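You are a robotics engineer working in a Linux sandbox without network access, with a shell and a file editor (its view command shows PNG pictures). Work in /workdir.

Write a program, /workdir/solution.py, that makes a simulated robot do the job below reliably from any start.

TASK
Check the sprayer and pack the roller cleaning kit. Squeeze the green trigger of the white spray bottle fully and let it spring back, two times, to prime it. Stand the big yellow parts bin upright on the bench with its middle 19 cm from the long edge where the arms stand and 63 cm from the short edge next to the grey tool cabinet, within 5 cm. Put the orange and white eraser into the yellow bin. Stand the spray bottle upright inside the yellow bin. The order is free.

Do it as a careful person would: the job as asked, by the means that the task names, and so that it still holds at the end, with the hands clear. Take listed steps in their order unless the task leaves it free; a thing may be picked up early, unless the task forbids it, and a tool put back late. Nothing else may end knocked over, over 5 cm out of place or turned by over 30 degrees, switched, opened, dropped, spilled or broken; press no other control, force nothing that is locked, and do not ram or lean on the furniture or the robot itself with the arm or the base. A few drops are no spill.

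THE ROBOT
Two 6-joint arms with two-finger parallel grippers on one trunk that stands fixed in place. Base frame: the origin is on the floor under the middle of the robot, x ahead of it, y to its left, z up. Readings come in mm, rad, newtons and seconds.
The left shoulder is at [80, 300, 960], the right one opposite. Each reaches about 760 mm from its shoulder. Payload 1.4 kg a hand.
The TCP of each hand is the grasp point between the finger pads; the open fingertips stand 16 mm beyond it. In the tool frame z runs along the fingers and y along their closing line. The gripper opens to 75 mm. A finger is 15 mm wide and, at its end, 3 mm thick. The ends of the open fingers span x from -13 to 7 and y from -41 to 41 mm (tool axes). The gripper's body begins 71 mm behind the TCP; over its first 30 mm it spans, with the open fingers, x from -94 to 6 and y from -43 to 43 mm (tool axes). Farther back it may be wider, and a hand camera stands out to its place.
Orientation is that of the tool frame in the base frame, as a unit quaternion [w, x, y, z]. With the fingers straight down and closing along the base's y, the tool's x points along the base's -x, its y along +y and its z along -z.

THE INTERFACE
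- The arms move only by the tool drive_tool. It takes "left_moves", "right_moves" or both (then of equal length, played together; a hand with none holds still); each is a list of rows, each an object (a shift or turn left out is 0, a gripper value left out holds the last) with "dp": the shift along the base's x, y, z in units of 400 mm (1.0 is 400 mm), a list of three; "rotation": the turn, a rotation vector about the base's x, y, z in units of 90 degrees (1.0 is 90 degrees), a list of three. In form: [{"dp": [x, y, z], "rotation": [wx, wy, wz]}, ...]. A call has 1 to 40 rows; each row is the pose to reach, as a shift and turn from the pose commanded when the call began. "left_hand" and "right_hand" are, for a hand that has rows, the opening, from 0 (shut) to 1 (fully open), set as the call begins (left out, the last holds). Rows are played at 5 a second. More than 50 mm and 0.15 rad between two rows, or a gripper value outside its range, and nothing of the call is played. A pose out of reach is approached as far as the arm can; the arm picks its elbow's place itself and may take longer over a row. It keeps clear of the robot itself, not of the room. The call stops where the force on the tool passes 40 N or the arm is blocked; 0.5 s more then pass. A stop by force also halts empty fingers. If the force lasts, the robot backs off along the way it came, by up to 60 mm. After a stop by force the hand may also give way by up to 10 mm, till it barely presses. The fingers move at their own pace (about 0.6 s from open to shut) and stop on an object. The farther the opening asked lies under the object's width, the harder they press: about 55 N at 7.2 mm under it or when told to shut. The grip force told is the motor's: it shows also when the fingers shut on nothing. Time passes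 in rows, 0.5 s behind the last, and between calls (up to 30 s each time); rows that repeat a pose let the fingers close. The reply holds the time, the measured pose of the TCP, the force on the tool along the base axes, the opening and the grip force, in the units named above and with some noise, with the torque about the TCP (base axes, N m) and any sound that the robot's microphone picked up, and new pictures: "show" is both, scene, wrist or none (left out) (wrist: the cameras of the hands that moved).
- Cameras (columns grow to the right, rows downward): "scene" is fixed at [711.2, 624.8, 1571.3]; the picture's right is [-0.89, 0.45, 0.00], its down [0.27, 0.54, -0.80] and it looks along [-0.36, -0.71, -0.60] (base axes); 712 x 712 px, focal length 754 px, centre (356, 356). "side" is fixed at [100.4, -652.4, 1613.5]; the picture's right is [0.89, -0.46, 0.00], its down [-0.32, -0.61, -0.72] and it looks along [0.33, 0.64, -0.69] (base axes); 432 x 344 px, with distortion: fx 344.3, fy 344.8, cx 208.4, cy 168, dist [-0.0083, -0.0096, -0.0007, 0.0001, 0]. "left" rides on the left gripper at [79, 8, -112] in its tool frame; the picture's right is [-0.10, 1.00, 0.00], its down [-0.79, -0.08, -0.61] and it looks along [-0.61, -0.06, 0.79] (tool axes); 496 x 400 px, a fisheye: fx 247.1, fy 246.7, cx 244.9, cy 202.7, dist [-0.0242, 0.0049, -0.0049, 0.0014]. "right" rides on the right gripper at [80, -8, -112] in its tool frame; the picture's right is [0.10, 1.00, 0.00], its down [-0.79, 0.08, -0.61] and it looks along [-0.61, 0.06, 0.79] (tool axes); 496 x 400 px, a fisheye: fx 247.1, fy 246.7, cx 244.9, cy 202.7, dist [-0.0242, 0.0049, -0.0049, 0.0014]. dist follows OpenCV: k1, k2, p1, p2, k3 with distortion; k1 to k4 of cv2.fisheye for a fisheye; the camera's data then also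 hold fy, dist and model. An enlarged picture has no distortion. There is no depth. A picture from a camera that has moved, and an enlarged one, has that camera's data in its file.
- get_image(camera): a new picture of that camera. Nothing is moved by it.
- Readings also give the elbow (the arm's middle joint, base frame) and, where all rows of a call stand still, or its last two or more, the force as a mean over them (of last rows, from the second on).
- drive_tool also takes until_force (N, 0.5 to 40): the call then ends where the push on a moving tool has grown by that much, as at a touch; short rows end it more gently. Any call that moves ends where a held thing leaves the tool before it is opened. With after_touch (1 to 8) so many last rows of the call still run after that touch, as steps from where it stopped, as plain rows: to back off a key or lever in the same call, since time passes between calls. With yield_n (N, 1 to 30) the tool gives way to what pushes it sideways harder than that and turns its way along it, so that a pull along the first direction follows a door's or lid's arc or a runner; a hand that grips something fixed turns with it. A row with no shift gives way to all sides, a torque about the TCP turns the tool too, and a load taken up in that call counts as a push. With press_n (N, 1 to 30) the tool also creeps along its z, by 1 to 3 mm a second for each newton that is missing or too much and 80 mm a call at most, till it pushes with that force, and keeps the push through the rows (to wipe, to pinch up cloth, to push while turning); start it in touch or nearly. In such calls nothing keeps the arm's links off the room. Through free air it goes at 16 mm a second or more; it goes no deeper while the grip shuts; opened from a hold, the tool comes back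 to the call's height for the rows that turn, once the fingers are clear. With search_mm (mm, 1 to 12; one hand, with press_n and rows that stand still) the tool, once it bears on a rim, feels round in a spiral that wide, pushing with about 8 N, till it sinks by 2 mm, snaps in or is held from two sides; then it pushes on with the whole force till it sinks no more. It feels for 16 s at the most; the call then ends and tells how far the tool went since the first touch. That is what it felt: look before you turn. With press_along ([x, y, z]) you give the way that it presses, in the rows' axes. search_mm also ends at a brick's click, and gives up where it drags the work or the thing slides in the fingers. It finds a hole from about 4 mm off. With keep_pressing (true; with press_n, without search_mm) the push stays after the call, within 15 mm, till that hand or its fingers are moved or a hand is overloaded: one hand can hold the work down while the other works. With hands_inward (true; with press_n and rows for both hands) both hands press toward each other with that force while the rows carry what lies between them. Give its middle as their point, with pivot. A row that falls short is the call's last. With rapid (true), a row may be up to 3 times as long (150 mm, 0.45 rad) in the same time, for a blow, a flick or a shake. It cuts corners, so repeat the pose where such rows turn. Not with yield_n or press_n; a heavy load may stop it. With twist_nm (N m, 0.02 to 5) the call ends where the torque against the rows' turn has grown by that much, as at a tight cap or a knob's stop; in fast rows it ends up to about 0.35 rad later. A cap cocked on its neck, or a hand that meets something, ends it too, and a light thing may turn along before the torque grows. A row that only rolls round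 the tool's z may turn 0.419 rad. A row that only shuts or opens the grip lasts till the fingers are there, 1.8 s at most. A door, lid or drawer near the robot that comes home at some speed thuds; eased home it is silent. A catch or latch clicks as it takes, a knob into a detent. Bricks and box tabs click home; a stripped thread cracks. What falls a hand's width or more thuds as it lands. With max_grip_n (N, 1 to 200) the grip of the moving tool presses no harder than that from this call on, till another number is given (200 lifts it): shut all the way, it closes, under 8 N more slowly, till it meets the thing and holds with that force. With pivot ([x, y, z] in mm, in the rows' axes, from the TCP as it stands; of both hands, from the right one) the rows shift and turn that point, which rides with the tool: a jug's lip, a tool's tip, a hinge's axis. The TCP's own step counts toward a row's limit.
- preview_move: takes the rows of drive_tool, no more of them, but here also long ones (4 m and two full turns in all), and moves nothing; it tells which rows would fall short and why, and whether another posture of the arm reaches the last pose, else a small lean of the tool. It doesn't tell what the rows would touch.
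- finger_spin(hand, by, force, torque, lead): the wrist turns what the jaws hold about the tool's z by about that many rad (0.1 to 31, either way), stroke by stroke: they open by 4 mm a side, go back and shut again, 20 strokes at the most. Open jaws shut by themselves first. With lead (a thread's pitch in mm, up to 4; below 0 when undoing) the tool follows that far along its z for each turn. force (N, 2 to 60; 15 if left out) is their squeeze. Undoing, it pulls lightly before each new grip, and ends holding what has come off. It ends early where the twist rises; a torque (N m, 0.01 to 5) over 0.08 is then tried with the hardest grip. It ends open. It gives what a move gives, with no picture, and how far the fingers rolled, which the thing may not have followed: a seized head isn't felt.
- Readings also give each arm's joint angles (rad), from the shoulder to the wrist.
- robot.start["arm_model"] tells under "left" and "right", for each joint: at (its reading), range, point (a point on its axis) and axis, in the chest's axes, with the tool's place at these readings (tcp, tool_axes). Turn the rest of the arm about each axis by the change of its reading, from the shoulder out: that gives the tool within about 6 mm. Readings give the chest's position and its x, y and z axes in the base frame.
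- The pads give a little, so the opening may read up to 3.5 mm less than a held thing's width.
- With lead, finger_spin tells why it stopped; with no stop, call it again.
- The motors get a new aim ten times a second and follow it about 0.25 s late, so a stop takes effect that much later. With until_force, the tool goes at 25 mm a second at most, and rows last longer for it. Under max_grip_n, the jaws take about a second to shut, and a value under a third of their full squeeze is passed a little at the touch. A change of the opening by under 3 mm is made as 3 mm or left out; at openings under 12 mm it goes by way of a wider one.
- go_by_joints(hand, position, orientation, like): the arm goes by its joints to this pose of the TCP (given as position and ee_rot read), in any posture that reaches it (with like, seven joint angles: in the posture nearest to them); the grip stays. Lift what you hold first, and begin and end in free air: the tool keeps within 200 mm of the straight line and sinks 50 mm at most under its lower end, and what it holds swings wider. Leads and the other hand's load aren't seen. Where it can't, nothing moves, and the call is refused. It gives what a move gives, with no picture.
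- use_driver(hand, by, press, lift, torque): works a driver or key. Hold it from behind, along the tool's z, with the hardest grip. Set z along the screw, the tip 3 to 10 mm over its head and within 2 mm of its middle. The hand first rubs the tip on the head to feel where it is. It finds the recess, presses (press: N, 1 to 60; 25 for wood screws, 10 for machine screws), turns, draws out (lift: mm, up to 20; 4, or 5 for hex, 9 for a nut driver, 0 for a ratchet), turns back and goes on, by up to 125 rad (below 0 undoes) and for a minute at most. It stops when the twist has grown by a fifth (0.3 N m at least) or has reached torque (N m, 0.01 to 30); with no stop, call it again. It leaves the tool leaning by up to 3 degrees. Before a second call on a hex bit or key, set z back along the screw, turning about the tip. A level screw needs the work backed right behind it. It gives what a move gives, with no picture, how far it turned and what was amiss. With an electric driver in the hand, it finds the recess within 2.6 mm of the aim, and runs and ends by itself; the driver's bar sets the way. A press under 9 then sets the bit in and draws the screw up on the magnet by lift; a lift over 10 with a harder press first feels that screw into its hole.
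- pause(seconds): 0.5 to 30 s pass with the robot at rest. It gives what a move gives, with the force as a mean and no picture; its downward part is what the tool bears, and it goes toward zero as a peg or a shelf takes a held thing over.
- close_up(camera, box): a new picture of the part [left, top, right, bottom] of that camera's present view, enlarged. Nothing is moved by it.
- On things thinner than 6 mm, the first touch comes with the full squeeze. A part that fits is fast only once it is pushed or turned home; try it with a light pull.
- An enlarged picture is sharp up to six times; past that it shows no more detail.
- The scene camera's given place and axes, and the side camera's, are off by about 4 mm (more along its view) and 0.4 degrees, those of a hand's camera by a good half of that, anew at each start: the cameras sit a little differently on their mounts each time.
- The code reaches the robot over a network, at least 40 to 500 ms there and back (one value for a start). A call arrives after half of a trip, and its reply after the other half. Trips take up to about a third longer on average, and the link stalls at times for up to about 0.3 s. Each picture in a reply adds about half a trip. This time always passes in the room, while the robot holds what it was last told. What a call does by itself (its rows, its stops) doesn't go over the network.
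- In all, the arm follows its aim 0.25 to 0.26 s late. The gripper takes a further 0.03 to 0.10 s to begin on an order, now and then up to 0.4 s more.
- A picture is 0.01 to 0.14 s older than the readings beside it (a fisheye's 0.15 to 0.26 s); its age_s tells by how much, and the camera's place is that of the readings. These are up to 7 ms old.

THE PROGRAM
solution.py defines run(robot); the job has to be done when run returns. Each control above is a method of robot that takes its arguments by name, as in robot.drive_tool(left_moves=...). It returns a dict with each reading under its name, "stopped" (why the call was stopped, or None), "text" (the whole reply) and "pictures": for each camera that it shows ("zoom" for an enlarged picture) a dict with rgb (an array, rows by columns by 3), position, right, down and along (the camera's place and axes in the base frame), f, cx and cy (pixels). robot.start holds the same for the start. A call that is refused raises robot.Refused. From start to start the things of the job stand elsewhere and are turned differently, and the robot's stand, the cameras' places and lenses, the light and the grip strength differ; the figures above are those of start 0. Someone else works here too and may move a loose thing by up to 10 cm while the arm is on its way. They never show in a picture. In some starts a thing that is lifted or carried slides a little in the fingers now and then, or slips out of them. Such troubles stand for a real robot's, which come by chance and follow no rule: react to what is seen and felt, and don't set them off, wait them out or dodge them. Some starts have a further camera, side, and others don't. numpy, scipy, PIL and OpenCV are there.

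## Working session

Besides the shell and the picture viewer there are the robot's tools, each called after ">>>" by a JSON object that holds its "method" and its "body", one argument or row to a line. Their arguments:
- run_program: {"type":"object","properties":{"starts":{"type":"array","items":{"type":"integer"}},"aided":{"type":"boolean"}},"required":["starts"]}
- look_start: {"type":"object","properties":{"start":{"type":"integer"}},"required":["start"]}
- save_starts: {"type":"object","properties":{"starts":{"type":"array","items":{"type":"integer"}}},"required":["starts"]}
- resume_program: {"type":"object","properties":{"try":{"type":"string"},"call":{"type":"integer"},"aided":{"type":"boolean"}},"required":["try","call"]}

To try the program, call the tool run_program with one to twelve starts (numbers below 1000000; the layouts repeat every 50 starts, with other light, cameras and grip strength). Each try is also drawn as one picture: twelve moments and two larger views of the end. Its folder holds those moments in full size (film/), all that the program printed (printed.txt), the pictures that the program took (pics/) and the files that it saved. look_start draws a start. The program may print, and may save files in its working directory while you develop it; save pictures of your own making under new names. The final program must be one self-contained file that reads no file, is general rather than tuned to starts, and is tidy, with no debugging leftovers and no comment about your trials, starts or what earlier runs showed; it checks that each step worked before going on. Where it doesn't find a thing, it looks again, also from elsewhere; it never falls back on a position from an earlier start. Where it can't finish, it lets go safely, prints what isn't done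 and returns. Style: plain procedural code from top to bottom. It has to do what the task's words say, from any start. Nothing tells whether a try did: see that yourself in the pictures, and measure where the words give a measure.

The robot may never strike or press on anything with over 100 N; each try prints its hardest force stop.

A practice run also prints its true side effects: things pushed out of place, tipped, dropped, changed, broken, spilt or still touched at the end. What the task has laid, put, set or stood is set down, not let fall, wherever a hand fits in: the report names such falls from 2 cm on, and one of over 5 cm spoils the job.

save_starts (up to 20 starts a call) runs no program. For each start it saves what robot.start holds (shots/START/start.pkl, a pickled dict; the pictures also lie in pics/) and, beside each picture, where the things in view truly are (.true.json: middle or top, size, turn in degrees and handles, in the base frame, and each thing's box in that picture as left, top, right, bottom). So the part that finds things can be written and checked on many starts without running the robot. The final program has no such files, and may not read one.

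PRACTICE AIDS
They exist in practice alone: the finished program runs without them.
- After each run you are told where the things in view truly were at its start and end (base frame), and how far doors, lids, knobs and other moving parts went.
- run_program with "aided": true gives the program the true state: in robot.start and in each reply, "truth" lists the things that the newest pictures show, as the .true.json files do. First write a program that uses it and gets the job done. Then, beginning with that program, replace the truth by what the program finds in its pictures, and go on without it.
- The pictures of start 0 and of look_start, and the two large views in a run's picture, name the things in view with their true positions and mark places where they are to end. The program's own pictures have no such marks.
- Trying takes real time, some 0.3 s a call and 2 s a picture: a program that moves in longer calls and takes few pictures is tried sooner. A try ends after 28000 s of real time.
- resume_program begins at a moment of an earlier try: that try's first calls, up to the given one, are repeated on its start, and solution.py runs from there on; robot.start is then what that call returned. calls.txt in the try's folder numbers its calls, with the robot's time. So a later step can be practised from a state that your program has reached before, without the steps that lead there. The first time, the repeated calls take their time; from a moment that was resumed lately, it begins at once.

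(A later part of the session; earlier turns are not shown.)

```bash
cd /workdir && cat src/dbg.py && cat build.py && wc -l src/*.py && cat runs/014_start102/dbg.txt | head -120
```

```text
import pickle as _pk, time as _tm
_LOG=[]; _ST={}; _MV=[]
np.set_printoptions(precision=1,suppress=True,linewidth=250)
def note(*a):
    with open('dbg.txt','a') as f: print(*a,file=f)
def _truth(r):
    for t in r.get('truth') or []: _ST[t['name']]=t
def _slim(r): return {k:v for k,v in r.items() if k not in('pictures','truth','arm_model','text')}
def note_move(cell,hand,move):
    target=cell.pop('target',None)
    r=cell['now']; _truth(r); tool=tool_now(cell,hand)
    _MV.append(dict(hand=hand,r=_slim(r),move=move,target=target,load=cell['loads'][hand]))
    e='' if target is None else 'err %s %s'%((tool-target)[:3,3],turn_vector(tool[:3,:3]@target[:3,:3].T))
    note('    t%.0f'%r['time_s'],hand[0],tool[:3,3].round(),e,'lead',(cell['commands'][hand]-tool)[:3,3].round(),'F',np.round(r[hand+'_contact_force']),'op',r[hand+'_opening'],r['stopped'] or '',r.get('heard') or '')
def note_picture(cell,camera,reply):
    _truth(reply); pic=list(reply['pictures'].values())[0]
    _LOG.append(dict(name=camera,pic=pic,truth=dict(_ST),seen=[t['name'] for t in reply.get('truth') or []],r=_slim(cell['now']),mounts=dict(cell['mounts']),fits=[],loads=dict(cell['loads'])))
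_N={'bin':'parts bin','sprayer':'cleaner spray','eraser':'eraser'}
def _ts(name):
    t=_ST.get(_N[name])
    return 'T %s y%s t%s z%s'%([int(c) for c in t['centre'][:2]],t.get('yaw'),t.get('tilt'),t.get('foot_top_z')[0]) if t else ''
def note_fit(cell,name,view,pose,score):
    _LOG[-1]['fits'].append((name,pose,score))
    if pose is None: note('  #%d'%(len(_LOG)-1),_LOG[-1]['name'],name,'none',_ts(name)); return
    u=pose if view['tool'] is None or lean(pose)>25 else upright(pose,view['tool'][:3,3])
    note('  #%d'%(len(_LOG)-1),_LOG[-1]['name'],name,u[:3,3],'y%.0f'%heading(pose[:3,0]),'lean',pose[:2,2]*57.3,'s %.2f'%score,_ts(name))
def note_look(cell):
    if not _ST: return
    look(cell,'right'); note('  #%d'%(len(_LOG)-1),'look',*[n+' '+_ts(n) for n in _N])
def note_rest(cell,hand,rest):
    if not _ST: return
    look(cell,hand); note('  #%d'%(len(_LOG)-1),'REST',(tool_now(cell,hand)-rest)[:3,3],_ts(cell['holds'][hand]['name']))
def _inbin():
    if 'eraser' not in _ST or 'parts bin' not in _ST: return ''
    b,e=_ST['parts bin'],_ST['eraser']
    return 'T %s'%(turn(UP*(90-b['yaw']))@(np.array(e['centre'])-b['centre']))[:2]
def note_keep(): pass
def note_seat(cell,grip):
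    tool=tool_now(cell,'left'); e=tool@np.linalg.inv(grip)
    view=look_closely(cell,'left',apply(e,SPRAYER['middle']),1.9*SPRAYER['radius'])
    p,s=fit_near(view,SPRAYER,e,5,8); _LOG[-1]['fits'].append(('sprayer',p,s))
    rel=np.linalg.inv(e)@p
    note('  #%d'%(len(_LOG)-1),'SEAT s %.2f'%s,apply(rel,[0,0,212])-[0,0,212],turn_vector(rel[:3,:3]),'grip',grip[:2,2].round(),_ts('sprayer'))
def note_end():
    _pk.dump(_LOG,open('log.pkl','wb')); _pk.dump(_MV,open('moves.pkl','wb'))
NOFIXED=True
def note_begin(cell):
    if NOFIXED: cell["fixed cameras"]=[]
_run=run
def run(robot):
    try: _run(robot)
    finally: note_end()
import glob,sys,re
dbg=len(sys.argv)>1 and sys.argv[1]=='dbg'
s=''.join(open(f).read() for f in sorted(glob.glob('/workdir/src/p[0-9]*.py')))
if dbg: s+=open('/workdir/src/dbg.py').read()
else: s=''.join(l for l in s.splitlines(True) if '#DBG' not in l)
s=re.sub(r'\n{4,}','\n\n\n',s).rstrip()+'\n'
open('/workdir/solution.py','w').write(s)
compile(s,'solution.py','exec')
   53 src/dbg.py
   98 src/p1_head.py
  112 src/p2_models.py
  278 src/p3_vision.py
  207 src/p4_arm.py
  209 src/p5_look.py
  574 src/p6_steps.py
 1531 total
    t3 l [ 295.  298. 1072.] err [ 0.  -1.4  1.6] [-0.1  0.2 -0.3] lead [ 0.  1. -2.] F [ 2. -1.  2.] op 75.0  
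    t6 r [ 296. -300. 1070.] err [ 0.4 -0.3  0. ] [-0.2  0.4 -0.2] lead [-0.  0.  0.] F [2. 1. 1.] op 75.0  
    t10 l [ 295.  300. 1071.] err [-0.2 -0.3  1.2] [0. 0. 0.] lead [ 0.  0. -1.] F [-1. -4.  1.] op 75.0  
mount [ 0.2 -0.  -1.6]
    t13 l [ 295.  300. 1068.] err [-0.5  0.6 -2.2] [ 0. -0.  0.] lead [ 0. -1.  2.] F [-1.  1. -1.] op 75.0  
    t15 l [ 287.  240. 1099.] err [ 0.   1.4 -0.6] [-0.1 -0.   0.1] lead [-0. -1.  1.] F [-1.  2. -4.] op 75.0  
  #1 left bin [ 490.7 -349.2  861.6] y97 lean [-0.5 -0.4] s 0.88 T [475, -340] y-178.0 t0 z860.0
    t18 l [ 295.  299. 1071.] err [-0.4 -0.5  0.8] [ 0.2  0.2 -0.3] lead [ 0.  0. -1.] F [ 1. -1.  2.] op 75.0  
    t21 l [ 286.  240. 1102.] err [-0.9  0.7  1.9] [0.2 0.3 0.1] lead [ 1. -1. -2.] F [1. 3. 5.] op 75.0  
  #3 left sprayer [614.2 235.9 855.2] y-172 lean [-1.6  0.8] s 0.97 T [610, 236] y8.0 t0 z860.0
    t26 l [ 295.  299. 1068.] err [-0.2 -1.2 -1.8] [-0.3 -0.2 -0.3] lead [0. 1. 2.] F [-2. -3. -4.] op 75.0  
    t29 r [ 384. -478. 1040.] err [-0.6  1.9  0.1] [-0.5 -0.3 -0.1] lead [ 1. -2. -0.] F [-4.  2. -3.] op 75.0  
    t32 r [ 295. -299. 1070.] err [-0.3  1.5  0.1] [0.2 0.2 0.1] lead [ 0. -2. -0.] F [ 2. -1.  2.] op 75.0  
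    t34 l [ 286.  239. 1099.] err [-0.8 -0.3 -0.7] [-0.2 -0.3  0.1] lead [1. 0. 1.] F [-1.  2. -3.] op 75.0  
  #5 left bin [ 490.  -348.5  862.3] y96 lean [-0.6 -0.4] s 0.89 T [475, -340] y-178.0 t0 z860.0
    t37 l [ 296.  300. 1071.] err [ 1.  -0.2  1. ] [ 0.1  0.2 -0.1] lead [-1.  0. -1.] F [ 3. -0.  4.] op 75.0  
short edge: bin score 0.9751209398756047 [-12.8   4.8   3.6] (array([ 514.6, -756.2,  860. ]), array([1. , 0.1, 0. ]), np.int64(34))
nearer 14 [ 568.9 -125.2  860. ]
short edge [ 529.1 -754.8  860. ] GOAL [ 558.1 -116.3  860. ]
    t39 r [ 281. -220. 1070.] err [ 0.3 -1.2 -0.1] [ 0.1  0.3 -0.3] lead [-0.  1.  0.] F [ 1. -1. -1.] op 75.0  
    t41 l [ 287.  238. 1099.] err [-0.4 -0.9 -0.9] [-0.1 -0.  -0. ] lead [0. 1. 1.] F [-1.  0. -2.] op 75.0  
  #7 left eraser [463.7  46.6 865.6] y-55 lean [ 0.  -0.1] s 0.94 T [460, 48] y-55.0 t0 z860.0
    t44 l [ 240.  149. 1070.] err [-0.6 -0.3  0.3] [0.  0.4 0.1] lead [ 1.  0. -0.] F [ 3. -1.  4.] op 75.0  
easiest sprayer 41.9385611525497 (array([  6.,  -0., 206.]), array([-1.,  0.,  0.]))
park at [580.4 417.6 860. ] -122.25142443947952 [7, 8, 8, 9, 7, 9, 8, 10, 8, 9, 8, 9]
    t48 l [ 520.  220. 1066.] err [ 1.1 -2.9  4.9] [ 0.  -0.4 -0.7] lead [-1.  3. -5.] F [ 0. -0.  3.] op 75.0  
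    t50 l [ 520.  220. 1066.]  lead [-1.  2. -5.] F [ 1. -0.  2.] op 68.0  
  #8 left sprayer [614.1 237.7 869. ] y-172 lean [0.3 0.9] s 0.91 T [610, 236] y8.0 t0 z860.0
  home_in 15 off [-9.   3.8 -0.7] [-0.9  0.9 -0.7]
  home_in 4 off [-8.6  4.6 54.3] [-0.9  0.9 -0.7]
    t52 l [ 571.  232. 1076.] err [-2.2  0.1  1.2] [ 0.4 -0.5 -0. ] lead [ 2. -0. -1.] F [-4.  0. -1.] op 68.0  
  #9 left sprayer [613.9 237.1 868.5] y-171 lean [0.5 1. ] s 0.92 T [610, 236] y8.0 t0 z860.0
  home_in 4 off [ 1.7 -1.2  1.9] [-0.4  0.8 -0.4]
    t55 l [ 606.  235. 1077.] err [-2.1 -1.6  2.3] [-0.  -0.3 -0. ] lead [ 2.  2. -2.] F [-5.  0. -0.] op 68.0  
    t56 l [ 608.  237. 1074.] err [-0.4  1.  -0.9] [0.1 0.  0.1] lead [ 3.  1. -1.] F [-5. -0. -0.] op 68.0  
  #10 SEAT s 0.86 [0.1 1.1 0.3] [ 0.3 -0.7  0.3] grip [-1.  0.] T [610, 236] y8.0 t0 z860.0
    t59 l [ 608.  237. 1074.]  lead [ 2.  1. -2.] F [-4. -0. -0.] op 32.7  
    t62 l [ 608.  237. 1078.] err [ 0.3 -0.3  3.8] [-0.  -0.6 -0.1] lead [-1.  1. 86.] F [-0. -0. -9.] op 32.7  
    t64 l [ 609.  236. 1100.] err [  0.9  -1.2 -12.6] [ 0.3  1.6 -0.1] lead [ -5.   2. 103.] F [  0.  -0. -12.] op 32.7  
    t66 l [ 608.  236. 1108.] err [ 0.5 -0.7 -3.7] [ 0.   0.7 -0.2] lead [ -8.   3. 107.] F [  0.  -1. -10.] op 32.7  
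  #11 SEAT s 0.87 [  5.7   0.2 -10.6] [-1.8 -3.4 -2.1] grip [-1.  0.] T [608, 236] y6.0 t1 z883.0
    t70 l [ 574.  410. 1114.] err [-2.3 -2.9  1.7] [ 0.2  0.4 -0.8] lead [-0.  4. 58.] F [ -6.  -0. -10.] op 32.7  
  #12 SEAT s 0.89 [  6.3   1.1 -10.7] [-1.7 -3.3 -2.1] grip [-1.  0.] T [576, 408] y54.0 t1 z891.0
    t73 l [ 578.  413. 1107.] err [ 1.4 -0.3  5.7] [-0.2 -0.4 -0. ] lead [-1.  4. 52.] F [-3.  0. -6.] op 32.7  
    t74 l [ 578.  413. 1103.] err [0.9 0.  1.5] [-0.1 -0.2  0.2] lead [-1.  4. 50.] F [ 1.  0. -4.] op 32.7  
    t77 l [ 576.  413. 1081.] err [-0.5 -0.1 25.7] [ 0.4 -3.   0.2] lead [ 3.  1. 33.] F [ 2. -0. -2.] op 32.7  
    t79 l [ 576.  413. 1079.] err [ 0.2 -0.4 -1.6] [ 0.1  0.4 -0.1] lead [-0.  0.  2.] F [ 1.  0. -1.] op 32.7  
  #13 REST [-0.3 -0.5  5.1] T [582, 412] y55.0 t3 z859.0
    t80 l [ 576.  413. 1079.] err [ 0.   0.1 -0.2] [0. 0. 0.] lead [ 0. -0.  0.] F [-1.  1.  1.] op 32.7  
    t83 l [ 576.  413. 1079.]  lead [-0. -0.  0.] F [-0.  0. -1.] op 67.6  
  #14 left sprayer [588.7 410.3 865.8] y-124 lean [-0.4  1.6] s 0.92 T [588, 408] y55.0 t0 z860.0
    t86 l [ 538.  332. 1068.] err [ 2.7  1.  -4.3] [ 0.1  0.9 -0.3] lead [-3. -1.  4.] F [ 3. -0. -0.] op 67.6  
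easiest sprayer 15.090959226268922 (array([ 14.5,  -6. , 200. ]), array([0., 1., 0.]))
    t92 l [ 502.  451. 1066.] err [ 1.  -1.   5.8] [ 0.4 -0.5  0.3] lead [-1.  1. -6.] F [ 0. -1.  2.] op 67.6  
    t94 l [ 501.  451. 1066.]  lead [-0.  1. -6.] F [-1. -2.  1.] op 74.7  
  #15 left sprayer [588.  412.4 866.3] y-123 lean [ 0.8 -1.1] s 0.87 T [588, 408] y55.0 t0 z860.0
  home_in 15 off [-0.8  0.8 -2.5] [-0.7  1.5 -0.3]
  home_in 4 off [-0.6  1.5 52.5] [-0.7  1.5 -0.3]
    t97 l [ 544.  422. 1068.] err [-2.3 -0.3  2. ] [-0.3 -0.  -0.2] lead [ 2.  0. -2.] F [-4. -2. -0.] op 74.7  
  #16 left sprayer [589.2 409.5 865.9] y-124 lean [ 0.9 -1.3] s 0.86 T [588, 408] y55.0 t0 z860.0
  home_in 4 off [2.3 0.5 4.1] [0.7 0.3 0.3]
    t98 l [ 547.  421. 1066.] err [-0.3  0.4 -0.3] [ 0.1 -0.2  0.3] lead [ 3. -0. -2.] F [-4. -1.  0.] op 74.7  
  #17 left sprayer [589.1 409.2 865.8] y-124 lean [ 0.9 -1.4] s 0.85 T [588, 408] y55.0 t0 z860.0
  home_in 4 off [-0.3 -0.2  0.4] [ 0.6  0.2 -0.2]
    t101 l [ 572.  401. 1068.] err [-4.1  0.4  2.6] [ 0.2 -0.2 -0.1] lead [ 4. -0. -3.] F [-5. -2. -1.] op 74.7  
    t102 l [ 576.  401. 1064.] err [ 0.2  0.7 -1.7] [0.  0.1 0. ] lead [ 4. -1. -1.] F [-5. -2. -0.] op 74.7  
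    t104 l [ 578.  402. 1064.]  lead [ 2. -2. -1.] F [-4. -1.  0.] op 52.4  click
trigger [0.7, 0.69, 0.79] 20.0
    t108 l [ 578.  399. 1064.]  lead [ 2.  1. -1.] F [-3. -2. -0.] op 74.5  
trigger [0.8, 0.63, 0.55] -0.0
    t111 l [ 579.  401. 1064.]  lead [ 1. -1. -0.] F [-5. -2.  1.] op 52.4  click
trigger [0.69, 0.66, 0.79] 20.0
    t114 l [ 579.  400. 1064.]  lead [ 1.  0. -1.] F [ 0.  0. -0.] op 75.0  
trigger [0.78, 0.62, 0.53] -0.0
  #22 left sprayer [588.6 411.  865. ] y-131 lean [ 1.1 -1.5] s 0.78 T [588, 410] y49.0 t0 z860.0
    t118 l [ 510.  464. 1062.] err [ 3.6  1.  -3.3] [-0.5  0.6  0.3] lead [-4. -1.  3.] F [ 4.  2. -0.] op 75.0  
easiest eraser 48.83091045277604 (array([ 5.3,  0. , 18.7]), array([ 0.6,  0. , -0.8]))
    t125 l [438.  80. 950.] err [-3.1  0.8 -0.8] [0.1 0.2 0.6] lead [ 3. -1.  1.] F [-4.  1. -2.] op 75.0  
    t127 l [439.  80. 950.]  lead [ 3. -0.  1.] F [-4.  1. -1.] op 50.0  
  #23 left eraser [461.4  46.8 864.4] y-55 lean [-0.4 -0. ] s 0.94 T [460, 48] y-55.0 t0 z860.0
  home_in 15 off [-0.1 -0.   0.5] [-0.3 -0.4  0.2]
  home_in 4 off [-0.3  0.  50.5] [-0.3 -0.4  0.2]
    t129 l [455.  57. 914.] err [0.4 0.6 5.6] [-0.4 -0.1 -0.4] lead [-0. -1. -6.] F [-0.  1.  1.] op 50.0  
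    t130 l [456.  55. 909.] err [ 1.2 -1.   0.8] [-0.  -0.4  0.1] lead [-2.  0. -6.] F [-0.  2.  2.] op 50.0  
  #24 left eraser [460.1  43.9 862.7] y-55 lean [-0.9  0.3] s 0.94 T [460, 48] y-55.0 t0 z860.0
  home_in 4 off [ 1.3 -3.3  2. ] [ 0.  -0.3 -0.2]
    t132 l [454.  54. 905.] err [ 0.6  0.5 -1.3] [0.1 0.2 0.1] lead [-2. -0. -5.] F [2. 1. 1.] op 50.0  
  #25 left eraser [459.5  45.1 864.1] y-55 lean [-0.5  0.1] s 0.95 T [460, 48] y-55.0 t0 z860.0
  home_in 4 off [-0.5 -0.5 -2.9] [0.2 0.2 0.3]
    t134 l [461.  43. 884.] err [-1.5  2.5  1. ] [0.  0.3 0.2] lead [ 1. -3. -1.] F [-4.  3. -1.] op 50.0  
    t136 l [463.  41. 883.] err [ 0.  -0.2  0.1] [ 0.1  0.1 -0.3] lead [ 1. -2. -1.] F [-3.  2. -1.] op 50.0  
    t138 l [463.  40. 883.]  lead [ 1. -2. -1.] F [-2.  2. -1.] op 21.1  
    t140 l [461.  42. 910.] err [ -1.9   1.6 -11.5] [0.7 1.1 0.1] lead [ 2. -2. 12.] F [-0.  1. -3.] op 21.1  
    t141 l [463.  41. 923.] err [-0.2  0.4  1.8] [0.1 0.1 0. ] lead [ 2. -2. 10.] F [ 1.  0. -1.] op 21.1  
    t144 l [461. 196. 913.] err [-0.6 -1.1 -3.8] [ 0.1  0.8 -0.4] lead [1. 1. 4.] F [ 4. -0.  1.] op 21.1  
bin plan [17] [ 558.1 -116.3  860. ] 96.29284168771083 140.11740545126818 27.24885432273709
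    t148 r [ 398. -470. 1023.] err [-1.2  2.4  1.7] [-0.3  0.2 -0.3] lead [ 1. -2. -2.] F [0. 1. 1.] op 75.0  
    t150 r [ 398. -470. 1023.]  lead [ 1. -2. -2.] F [1. 2. 1.] op 50.0  
  #26 right bin [ 468.5 -344.5  867.1] y93 lean [-1.6  0.6] s 0.94 T [475, -340] y-178.0 t0 z860.0
  home_in 8 off [ 13.1   9.7 -21.9] [ 2.4 -1.7  1.5]
    t152 r [ 373. -464. 1026.] err [ 1.5 -0.3 -0. ] [-0.2  0.2  0.4] lead [-1.  0.  0.] F [ 2. -2.  1.] op 50.0  
  #27 right bin [ 469.4 -342.6  867.1] y93 lean [-1.6  0.8] s 0.96 T [475, -340] y-178.0 t0 z860.0
  home_in 8 off [ 0.   1.9 -0.1] [ 0.2 -0.2  0.2]
    t155 r [ 434. -458.  980.] err [-2.3  0.2  3. ] [-0.2 -0.2  0.1] lead [ 2. -0. -3.] F [-1. -0.  1.] op 50.0  
    t157 r [ 435. -458.  980.]  lead [ 1. -0. -3.] F [-2. -0.  1.] op 2.9  
    t159 r [ 435. -458.  982.] err [0.3 0.  1.4] [ 0.1 -0.2  0.1] lead [ 9. -4. 17.] F [ 0. -1. -3.] op 2.9  
    t161 r [ 434. -462. 1010.] err [-0.9 -4.6 -8. ] [-1.4  1.2 -0.3] lead [ 9.  1. 27.] F [ 0. -0. -6.] op 2.9  
    t163 r [ 434. -460. 1017.] err [-1.2 -1.9 -1.2] [-0.8  0.2 -0. ] lead [10.  4. 28.] F [ 0.  1. -6.] op 2.9  
    t167 r [ 621. -228. 1023.] err [ 2.9 -7.5  4.6] [-2.2 -2.  -0.7] lead [ 3. 10. 18.] F [-9.  0. -8.] op 2.9  
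    t169 r [ 623. -228. 1003.] err [ 4.9 -7.1  3.8] [-2.2 -1.6 -0.6] lead [ 2. 10. 18.] F [ 3. -0. -2.] op 2.9  
    t171 r [ 619. -221.  995.] err [ 0.7 -1.  -4.8] [-0.5 -0.1 -0. ] lead [ 1. 11. 23.] F [ 5. -1. -1.] op 2.9  
    t173 r [ 620. -218.  982.] err [ 2.   1.9 12.3] [ 1.1 -0.7 -0.3] lead [ 6.  1. 10.] F [ 4. -1.  1.] op 2.9  
    t175 r [ 620. -219.  981.] err [-0.5 -0.2 -0.8] [ 0.2  0.3 -0.3] lead [0. 0. 1.] F [ 2. -0.  1.] op 2.9  
  #28 REST [1.5 1.7 0.5] T [564, -109] y-132.0 t0 z860.0
    t176 r [ 619. -219.  981.] err [-0.1  0.  -0.1] [ 0.1  0.2 -0.1] lead [0. 0. 0.] F [ 1. -0.  0.] op 2.9  
    t178 r [ 619. -218.  981.]  lead [ 0. -0.  0.] F [2. 0. 1.] op 39.7  
    t181 r [ 576. -270. 1024.] err [ 3.   0.1 -6.5] [-0.1  0.6 -0.2] lead [-3. -0.  7.] F [ 3. -0. -0.] op 39.7  
  #29 right bin [ 558.3 -115.2  867.7] y140 lean [-2.4 -0.4] s 0.97 T [563, -109] y-132.0 t0 z860.0
    t184 r [ 283. -219. 1071.] err [ 2.3 -0.6  1.3] [ 0.4 -0.3  0.2] lead [-2.  1. -1.] F [ 2. -1.  3.] op 39.7  
  #30 right bin [556.3 -98.3 844.5] y134 lean [-5.  -0.2] s 0.95 T [563, -109] y-132.0 t0 z860.0
```

```bash
cd /workdir && sed -i 's/^NOFIXED=True/NOFIXED=False/' src/dbg.py && sed -n 120,260p runs/014_start102/dbg.txt | cut -c1-170; cat runs/014_start102/printed.txt
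```

```text
  #30 right bin [556.3 -98.3 844.5] y134 lean [-5.  -0.2] s 0.95 T [563, -109] y-132.0 t0 z860.0
  #31 right bin [555.2 -98.4 844.3] y134 lean [-5.1 -0.2] s 0.95 T [563, -109] y-132.0 t0 z860.0
    t188 l [438. -10. 998.] err [-1.2  4.  -2.2] [ 0.2  0.8 -0.3] lead [ 1. -4.  2.] F [-3.  3. -2.] op 21.1  
  #32 left bin [ 563.7 -113.2  865.4] y138 lean [-0.2  0.6] s 0.81 T [563, -109] y-132.0 t0 z860.0
  home_in 6 off [-61.5   5.5  83.7] [ 1.1 -1.4  1.3]
    t192 l [516. -72. 979.] err [-1.9 -0.8  3.5] [-0.2  0.   0.1] lead [ 2.  1. -4.] F [-7.  5. -3.] op 21.1  
  #33 left bin [ 564.5 -110.9  864.5] y138 lean [-0.5  0.7] s 0.92 T [563, -109] y-132.0 t0 z860.0
  home_in 6 off [3.1 3.5 3.1] [-0.6 -0.2 -0.2]
    t195 l [520. -74. 906.] err [-1.5 -1.3  6.3] [-0.6 -0.2 -0.3] lead [ 1.  1. -6.] F [-5.  4. -0.] op 21.1  
    t196 l [521. -72. 899.] err [-0.5  0.5 -0.8] [0.3 0.  0.2] lead [ 2.  1. -5.] F [-5.  4. -0.] op 21.1  
    t198 l [524. -75. 889.] err [ 2.2 -2.2  9. ] [-0.5 -0.8  0.1] lead [-2.  2. -9.] F [ 6. -4.  4.] op 21.1  
    t200 l [524. -75. 890.] err [ 0.3 -0.1  0.4] [-0.1 -0.1 -0. ] lead [-0.  0. -0.] F [ 4. -3.  1.] op 21.1  
  #34 REST [ 2.5 -2.3  3.4] T [520, -69] y-42.0 t1 z864.0
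    t201 l [524. -75. 890.] err [-0.3 -0.4 -0.1] [0. 0. 0.] lead [0. 0. 0.] F [-2.  1. -1.] op 21.1  
    t203 l [524. -75. 890.]  lead [ 0. -0.  0.] F [ 1. -1.  0.] op 31.9  
    t206 l [476. -35. 972.] err [ 0.9 -3.3 -6.8] [0.2 0.3 0. ] lead [-1.  3.  7.] F [ 4. -4.  1.] op 31.9  
    t210 l [ 499.  -51. 1048.] err [ 1.5 -0.  -6.9] [0.4 0.8 0.4] lead [-2.  0.  7.] F [ 4. -4.  3.] op 31.9  
  #35 left bin [ 570.3 -115.8  860.3] y137 lean [0.2 3.2] s 0.89 T [563, -109] y-132.0 t0 z860.0
  #36 left eraser [520.9 -86.9 870.9] y-45 lean [-0.1 -3.1] s 0.85 T [520, -69] y-42.0 t0 z864.0
eraser in bin frame raw [68.6 -2.3  7.9] 178.7252092862758
eraser in bin frame [66.9 -1.1  3.5] 178.7252092862758 T [58.7 -1. ]
  #37 right bin [555.2 -98.6 844.8] y134 lean [-5.1 -0.2] s 0.95 T [563, -109] y-132.0 t0 z860.0
free spot (-34, -8) 16
easiest sprayer 25.646422606277596 (array([  6.,  -0., 206.]), array([-1.,  0.,  0.]))
easiest sprayer 25.646422606277596 (array([  6.,  -0., 206.]), array([-1.,  0.,  0.]))
    t219 l [ 526.  341. 1071.] err [0.7 2.1 4.8] [-0.4 -0.6 -0.3] lead [-1. -2. -5.] F [-0.  0.  2.] op 31.9  
    t221 l [ 526.  341. 1070.]  lead [-0. -2. -4.] F [-1.  1.  2.] op 68.0  
  #38 left sprayer [590.6 413.3 867.4] y-131 lean [-0.5  1.2] s 0.91 T [587, 410] y49.0 t0 z860.0
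  home_in 15 off [-3.9 -2.5  1.4] [-0.6  0.7 -0.7]
  home_in 4 off [-3.8 -1.9 56.4] [-0.6  0.7 -0.7]
    t224 l [ 562.  382. 1075.] err [-2.4 -0.6  1.4] [ 0.3 -0.3 -0. ] lead [ 2.  1. -1.] F [-5. -0. -0.] op 68.0  
  #39 left sprayer [588.6 413.1 866.2] y-131 lean [-0.3  1. ] s 0.92 T [587, 410] y49.0 t0 z860.0
  home_in 4 off [2.6 0.2 0.6] [0.2 0.5 0.3]
    t226 l [ 582.  407. 1074.] err [-3.1 -1.3  2.3] [ 0.2 -0.3  0.2] lead [ 3.  1. -2.] F [-5. -0. -1.] op 68.0  
    t227 l [ 585.  408. 1071.] err [ 0.2 -0.6 -1. ] [ 0.3  0.1 -0.1] lead [ 3.  2. -1.] F [-4.  1. -0.] op 68.0  
  #40 SEAT s 0.83 [-2.8 -0.9  2.1] [-0.3 -2.   1.6] grip [-1.  0.] T [587, 410] y49.0 t0 z860.0
    t230 l [ 585.  408. 1071.]  lead [ 2.  2. -1.] F [-5. -0. -0.] op 32.7  
    t233 l [ 586.  408. 1074.] err [ 0.4 -0.7  3.1] [ 0.  -0.6 -0. ] lead [ 0.  1. 64.] F [ 2. -1. -8.] op 32.7  
    t235 l [ 587.  407. 1097.] err [  1.9  -1.  -12.3] [ 0.   1.3 -0.3] lead [-4.  1. 80.] F [  0.   0. -11.] op 32.7  
    t237 l [ 586.  407. 1107.] err [ 0.7 -1.6 -2.2] [-0.1  0.4 -0.3] lead [-6.  3. 83.] F [  1.  -0. -10.] op 32.7  
  #41 SEAT s 0.89 [ 3.7  0.4 -3.2] [-0.4 -4.3 -0. ] grip [-1.  0.] T [588, 409] y49.0 t1 z891.0
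OUT OF REACH []
    t243 l [ 462.   94. 1181.] err [ 1.4  4.3 71.6] [ -4.7 -12.3   0.8] lead [0. 0. 0.] F [-0. -0.  0.] op 0.0 stopped in row 24 (left hand): the held thing left the tool
TROUBLE the left arm was stopped in row 24 (left hand): the held thing left the tool; the commanded pose is now the measured one
    t244 l [ 462.   94. 1181.] err [-0.1  0.   0.1] [ 0.1 -0.  -0.1] lead [ 0.  0. -0.] F [ 1. -0.  1.] op 0.0  
    t246 l [ 461.   93. 1181.]  lead [ 0.  0. -0.] F [ 1.  2. -1.] op 68.0  
    t249 l [ 398.  152. 1167.] err [ 0.9 -1.1  4.9] [ 0.1 -1.  -0. ] lead [-1.  1. -5.] F [ 3. -2.  0.] op 68.0  
    t253 l [ 240.  148. 1068.] err [-0.9 -0.9 -2.1] [-0.5  0.  -0.2] lead [1. 1. 2.] F [ 0.  2. -3.] op 68.0  
  #42 right bin [557.2 -98.1 842.7] y134 lean [-5.3 -0.1] s 0.95 T [563, -109] y-132.0 t0 z860.0
    t256 l [ 286.  237. 1102.] err [-0.9 -1.8  2.1] [ 0.3  0.  -0.5] lead [ 1.  2. -2.] F [-0. -1.  2.] op 68.0  
  #44 left sprayer [488.6 131.8 857.4] y144 lean [-2.   0.4] s 0.94 T [483, 133] y-36.0 t0 z860.0
    t262 l [ 240.  149. 1069.] err [-0.3  0.2 -1.4] [-0.3 -0.3 -0. ] lead [ 0. -0.  1.] F [ 0.  2. -2.] op 68.0  
  #45 right bin [557.2 -98.2 842.9] y134 lean [-5.3 -0.1] s 0.95 T [563, -109] y-132.0 t0 z860.0
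free spot (-34, -8) 16
easiest sprayer 24.814444947834073 (array([  6.,  -0., 206.]), array([-1.,  0.,  0.]))
easiest sprayer 24.814444947834073 (array([  6.,  -0., 206.]), array([-1.,  0.,  0.]))
    t266 l [ 411.  187. 1067.] err [ 0.2 -1.7  3.4] [ 0.2 -0.6 -0.1] lead [-0.  2. -3.] F [-0.  0.  2.] op 68.0  
    t268 l [ 411.  187. 1067.]  lead [-0.  2. -3.] F [ 0. -1.  2.] op 68.0  
  #46 left sprayer [487.3 130.5 870.1] y144 lean [ 0.8 -0.7] s 0.91 T [483, 133] y-36.0 t0 z860.0
  home_in 15 off [-9.5 -1.2 -1.3] [-0.5  1.3 -0.4]
  home_in 4 off [-9.2 -0.7 53.7] [-0.5  1.3 -0.4]
    t270 l [ 452.  155. 1075.] err [-2.4  0.6 -0.9] [-0.4 -0.5 -0.2] lead [ 2. -1.  1.] F [-4.  3. -0.] op 68.0  
  #47 left sprayer [487.5 127.6 869.8] y144 lean [ 1.  -0.5] s 0.92 T [483, 133] y-36.0 t0 z860.0
  home_in 4 off [-0.6 -1.5  4.2] [-0.3  0.7 -0.2]
    t272 l [ 454.  152. 1076.] err [0.2 0.3 0.5] [ 0.  -0.1 -0.2] lead [ 2. -1.  0.] F [-3.  1. -1.] op 68.0  
  #48 left sprayer [485.9 128.6 868.2] y144 lean [ 0.9 -0.6] s 0.92 T [483, 133] y-36.0 t0 z860.0
  home_in 4 off [ 2.1 -0.2 -1.8] [0.2 0.  0.1]
    t274 l [ 478.  134. 1072.] err [-3.   2.3 -2.5] [ 0.   0.6 -0.2] lead [ 3. -2.  3.] F [-3.  1.  0.] op 68.0  
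    t276 l [ 481.  131. 1075.] err [-0.4 -1.4  1.2] [ 0.  -0.3 -0. ] lead [ 3. -1.  1.] F [-2.  3. -4.] op 68.0  
  #49 SEAT s 0.85 [ 1.2 -1.  -2.3] [-1.  -0.8  0.1] grip [-1.  0.] T [483, 133] y-36.0 t0 z860.0
    t278 l [ 481.  131. 1075.]  lead [ 3. -1.  2.] F [-4.  2.  1.] op 32.7  
    t281 l [ 481.  130. 1078.] err [-0.1 -0.6  3.1] [-0.2 -0.5 -0.2] lead [ 2.  0. 77.] F [-1.  1. -8.] op 32.7  
    t283 l [ 482.  131. 1104.] err [ 0.5  0.6 -8.6] [ 0.2  0.9 -0.1] lead [-3. -0. 90.] F [  0.  -2. -10.] op 32.7  
    t285 l [ 481.  131. 1112.] err [ 0.  -0.1 -1.6] [ 0.1  0.4 -0.2] lead [-4.  0. 92.] F [  0.   1. -10.] op 32.7  
  #50 SEAT s 0.86 [ 6.7 -0.3 -6.7] [-0.9 -5.1 -0.4] grip [-1.  0.] T [481, 132] y-37.0 t1 z892.0
    t287 l [ 462.   91. 1111.] err [ 1.1  2.1 -2. ] [0.2 0.5 0.3] lead [-3. -2. 82.] F [ -1.   1. -10.] op 32.7  
  #51 right bin [557.  -98.4 842.8] y133 lean [-5.3 -0.1] s 0.95 T [563, -109] y-132.0 t0 z860.0
  #52 SEAT s 0.88 [ 5.4 -0.3 -5.6] [-0.5 -4.2 -0.4] grip [-1.  0.] T [461, 94] y-43.0 t1 z892.0
    t295 l [ 594. -127. 1128.] err [-2.3  3.2  3. ] [ 0.6  0.5 -0.5] lead [ -9.   5. 109.] F [-6.  5. -9.] op 32.7  
  #53 SEAT s 0.87 [ 4.7 -0.2 -4.6] [-0.4 -2.5 -0.2] grip [-1.  0.] T [594, -124] y-44.0 t2 z904.0
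    t297 l [ 594. -129. 1114.] err [-1.5  1.7  9. ] [ 0.1 -0.2 -0.6] lead [ -8.   5. 103.] F [ 3. -1. -5.] op 32.7  
    t299 l [ 596. -129. 1109.] err [-0.3  1.5  4. ] [-0.2 -0.3  0.4] lead [ -6.   3. 100.] F [ 3. -1. -5.] op 32.7  
    t302 l [ 596. -129. 1086.] err [-0.2  1.  27.2] [-1.6 -2.1  0.2] lead [-5.  3. 85.] F [ 2. -1. -3.] op 32.7  
    t305 l [ 596. -129. 1083.] err [ 0.   0.1 -3.3] [ 0.1  0.  -0.1] lead [ 0. -0.  3.] F [-2.  1. -1.] op 32.7  
  #54 REST [-0.2  1.1  4.9] T [599, -130] y-44.0 t1 z863.0
    t306 l [ 596. -130. 1083.] err [-0.2 -0.2 -0.2] [ 0.2  0.3 -0.1] lead [0. 0. 0.] F [-1.  1. -0.] op 32.7  
    t309 l [ 596. -129. 1083.]  lead [0. 0. 0.] F [ 0. -0.  0.] op 67.6  
  #55 left sprayer [ 602.7 -134.9  875. ] y137 lean [0.1 0.6] s 0.82 T [601, -131] y-44.0 t0 z864.0
    t312 l [ 532.  -73. 1075.] err [-0.2 -3.3 -6.2] [ 0.2  0.4 -0. ] lead [0. 3. 6.] F [ 3. -4. -0.] op 67.6  
    t315 l [ 242.  146. 1072.] err [ 1.4 -3.6  2.3] [-0.9 -0.4 -0.3] lead [-1.  4. -2.] F [ 3. -0.  2.] op 67.6  
    t318 l [ 285.  236. 1102.] err [-1.7 -2.7  1.8] [ 0.4 -0.2 -0.7] lead [ 2.  3. -2.] F [-1. -2.  3.] op 67.6  
  #57 left sprayer [ 611.2 -132.7  864.2] y137 lean [-0.1  0.7] s 0.92 T [601, -131] y-44.0 t0 z864.0
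    t324 l [ 241.  150. 1068.] err [ 0.2  1.1 -1.6] [-0.3 -0.2  0.1] lead [-0. -1.  2.] F [-0.  1. -2.] op 67.6  
  #58 right bin [557.1 -98.5 842.9] y134 lean [-5.2 -0.1] s 0.83 T [563, -109] y-132.0 t0 z860.0
  #59 look bin T [563, -109] y-132.0 t0 z860.0 sprayer T [601, -131] y-44.0 t0 z864.0 eraser T [520, -69] y-42.0 t0 z864.0
Trouble: the left arm was stopped in row 24 (left hand): the held thing left the tool; the commanded pose is now the measured one.
Done: the sprayer is primed and stands, with the eraser, in the bin at its place.
```

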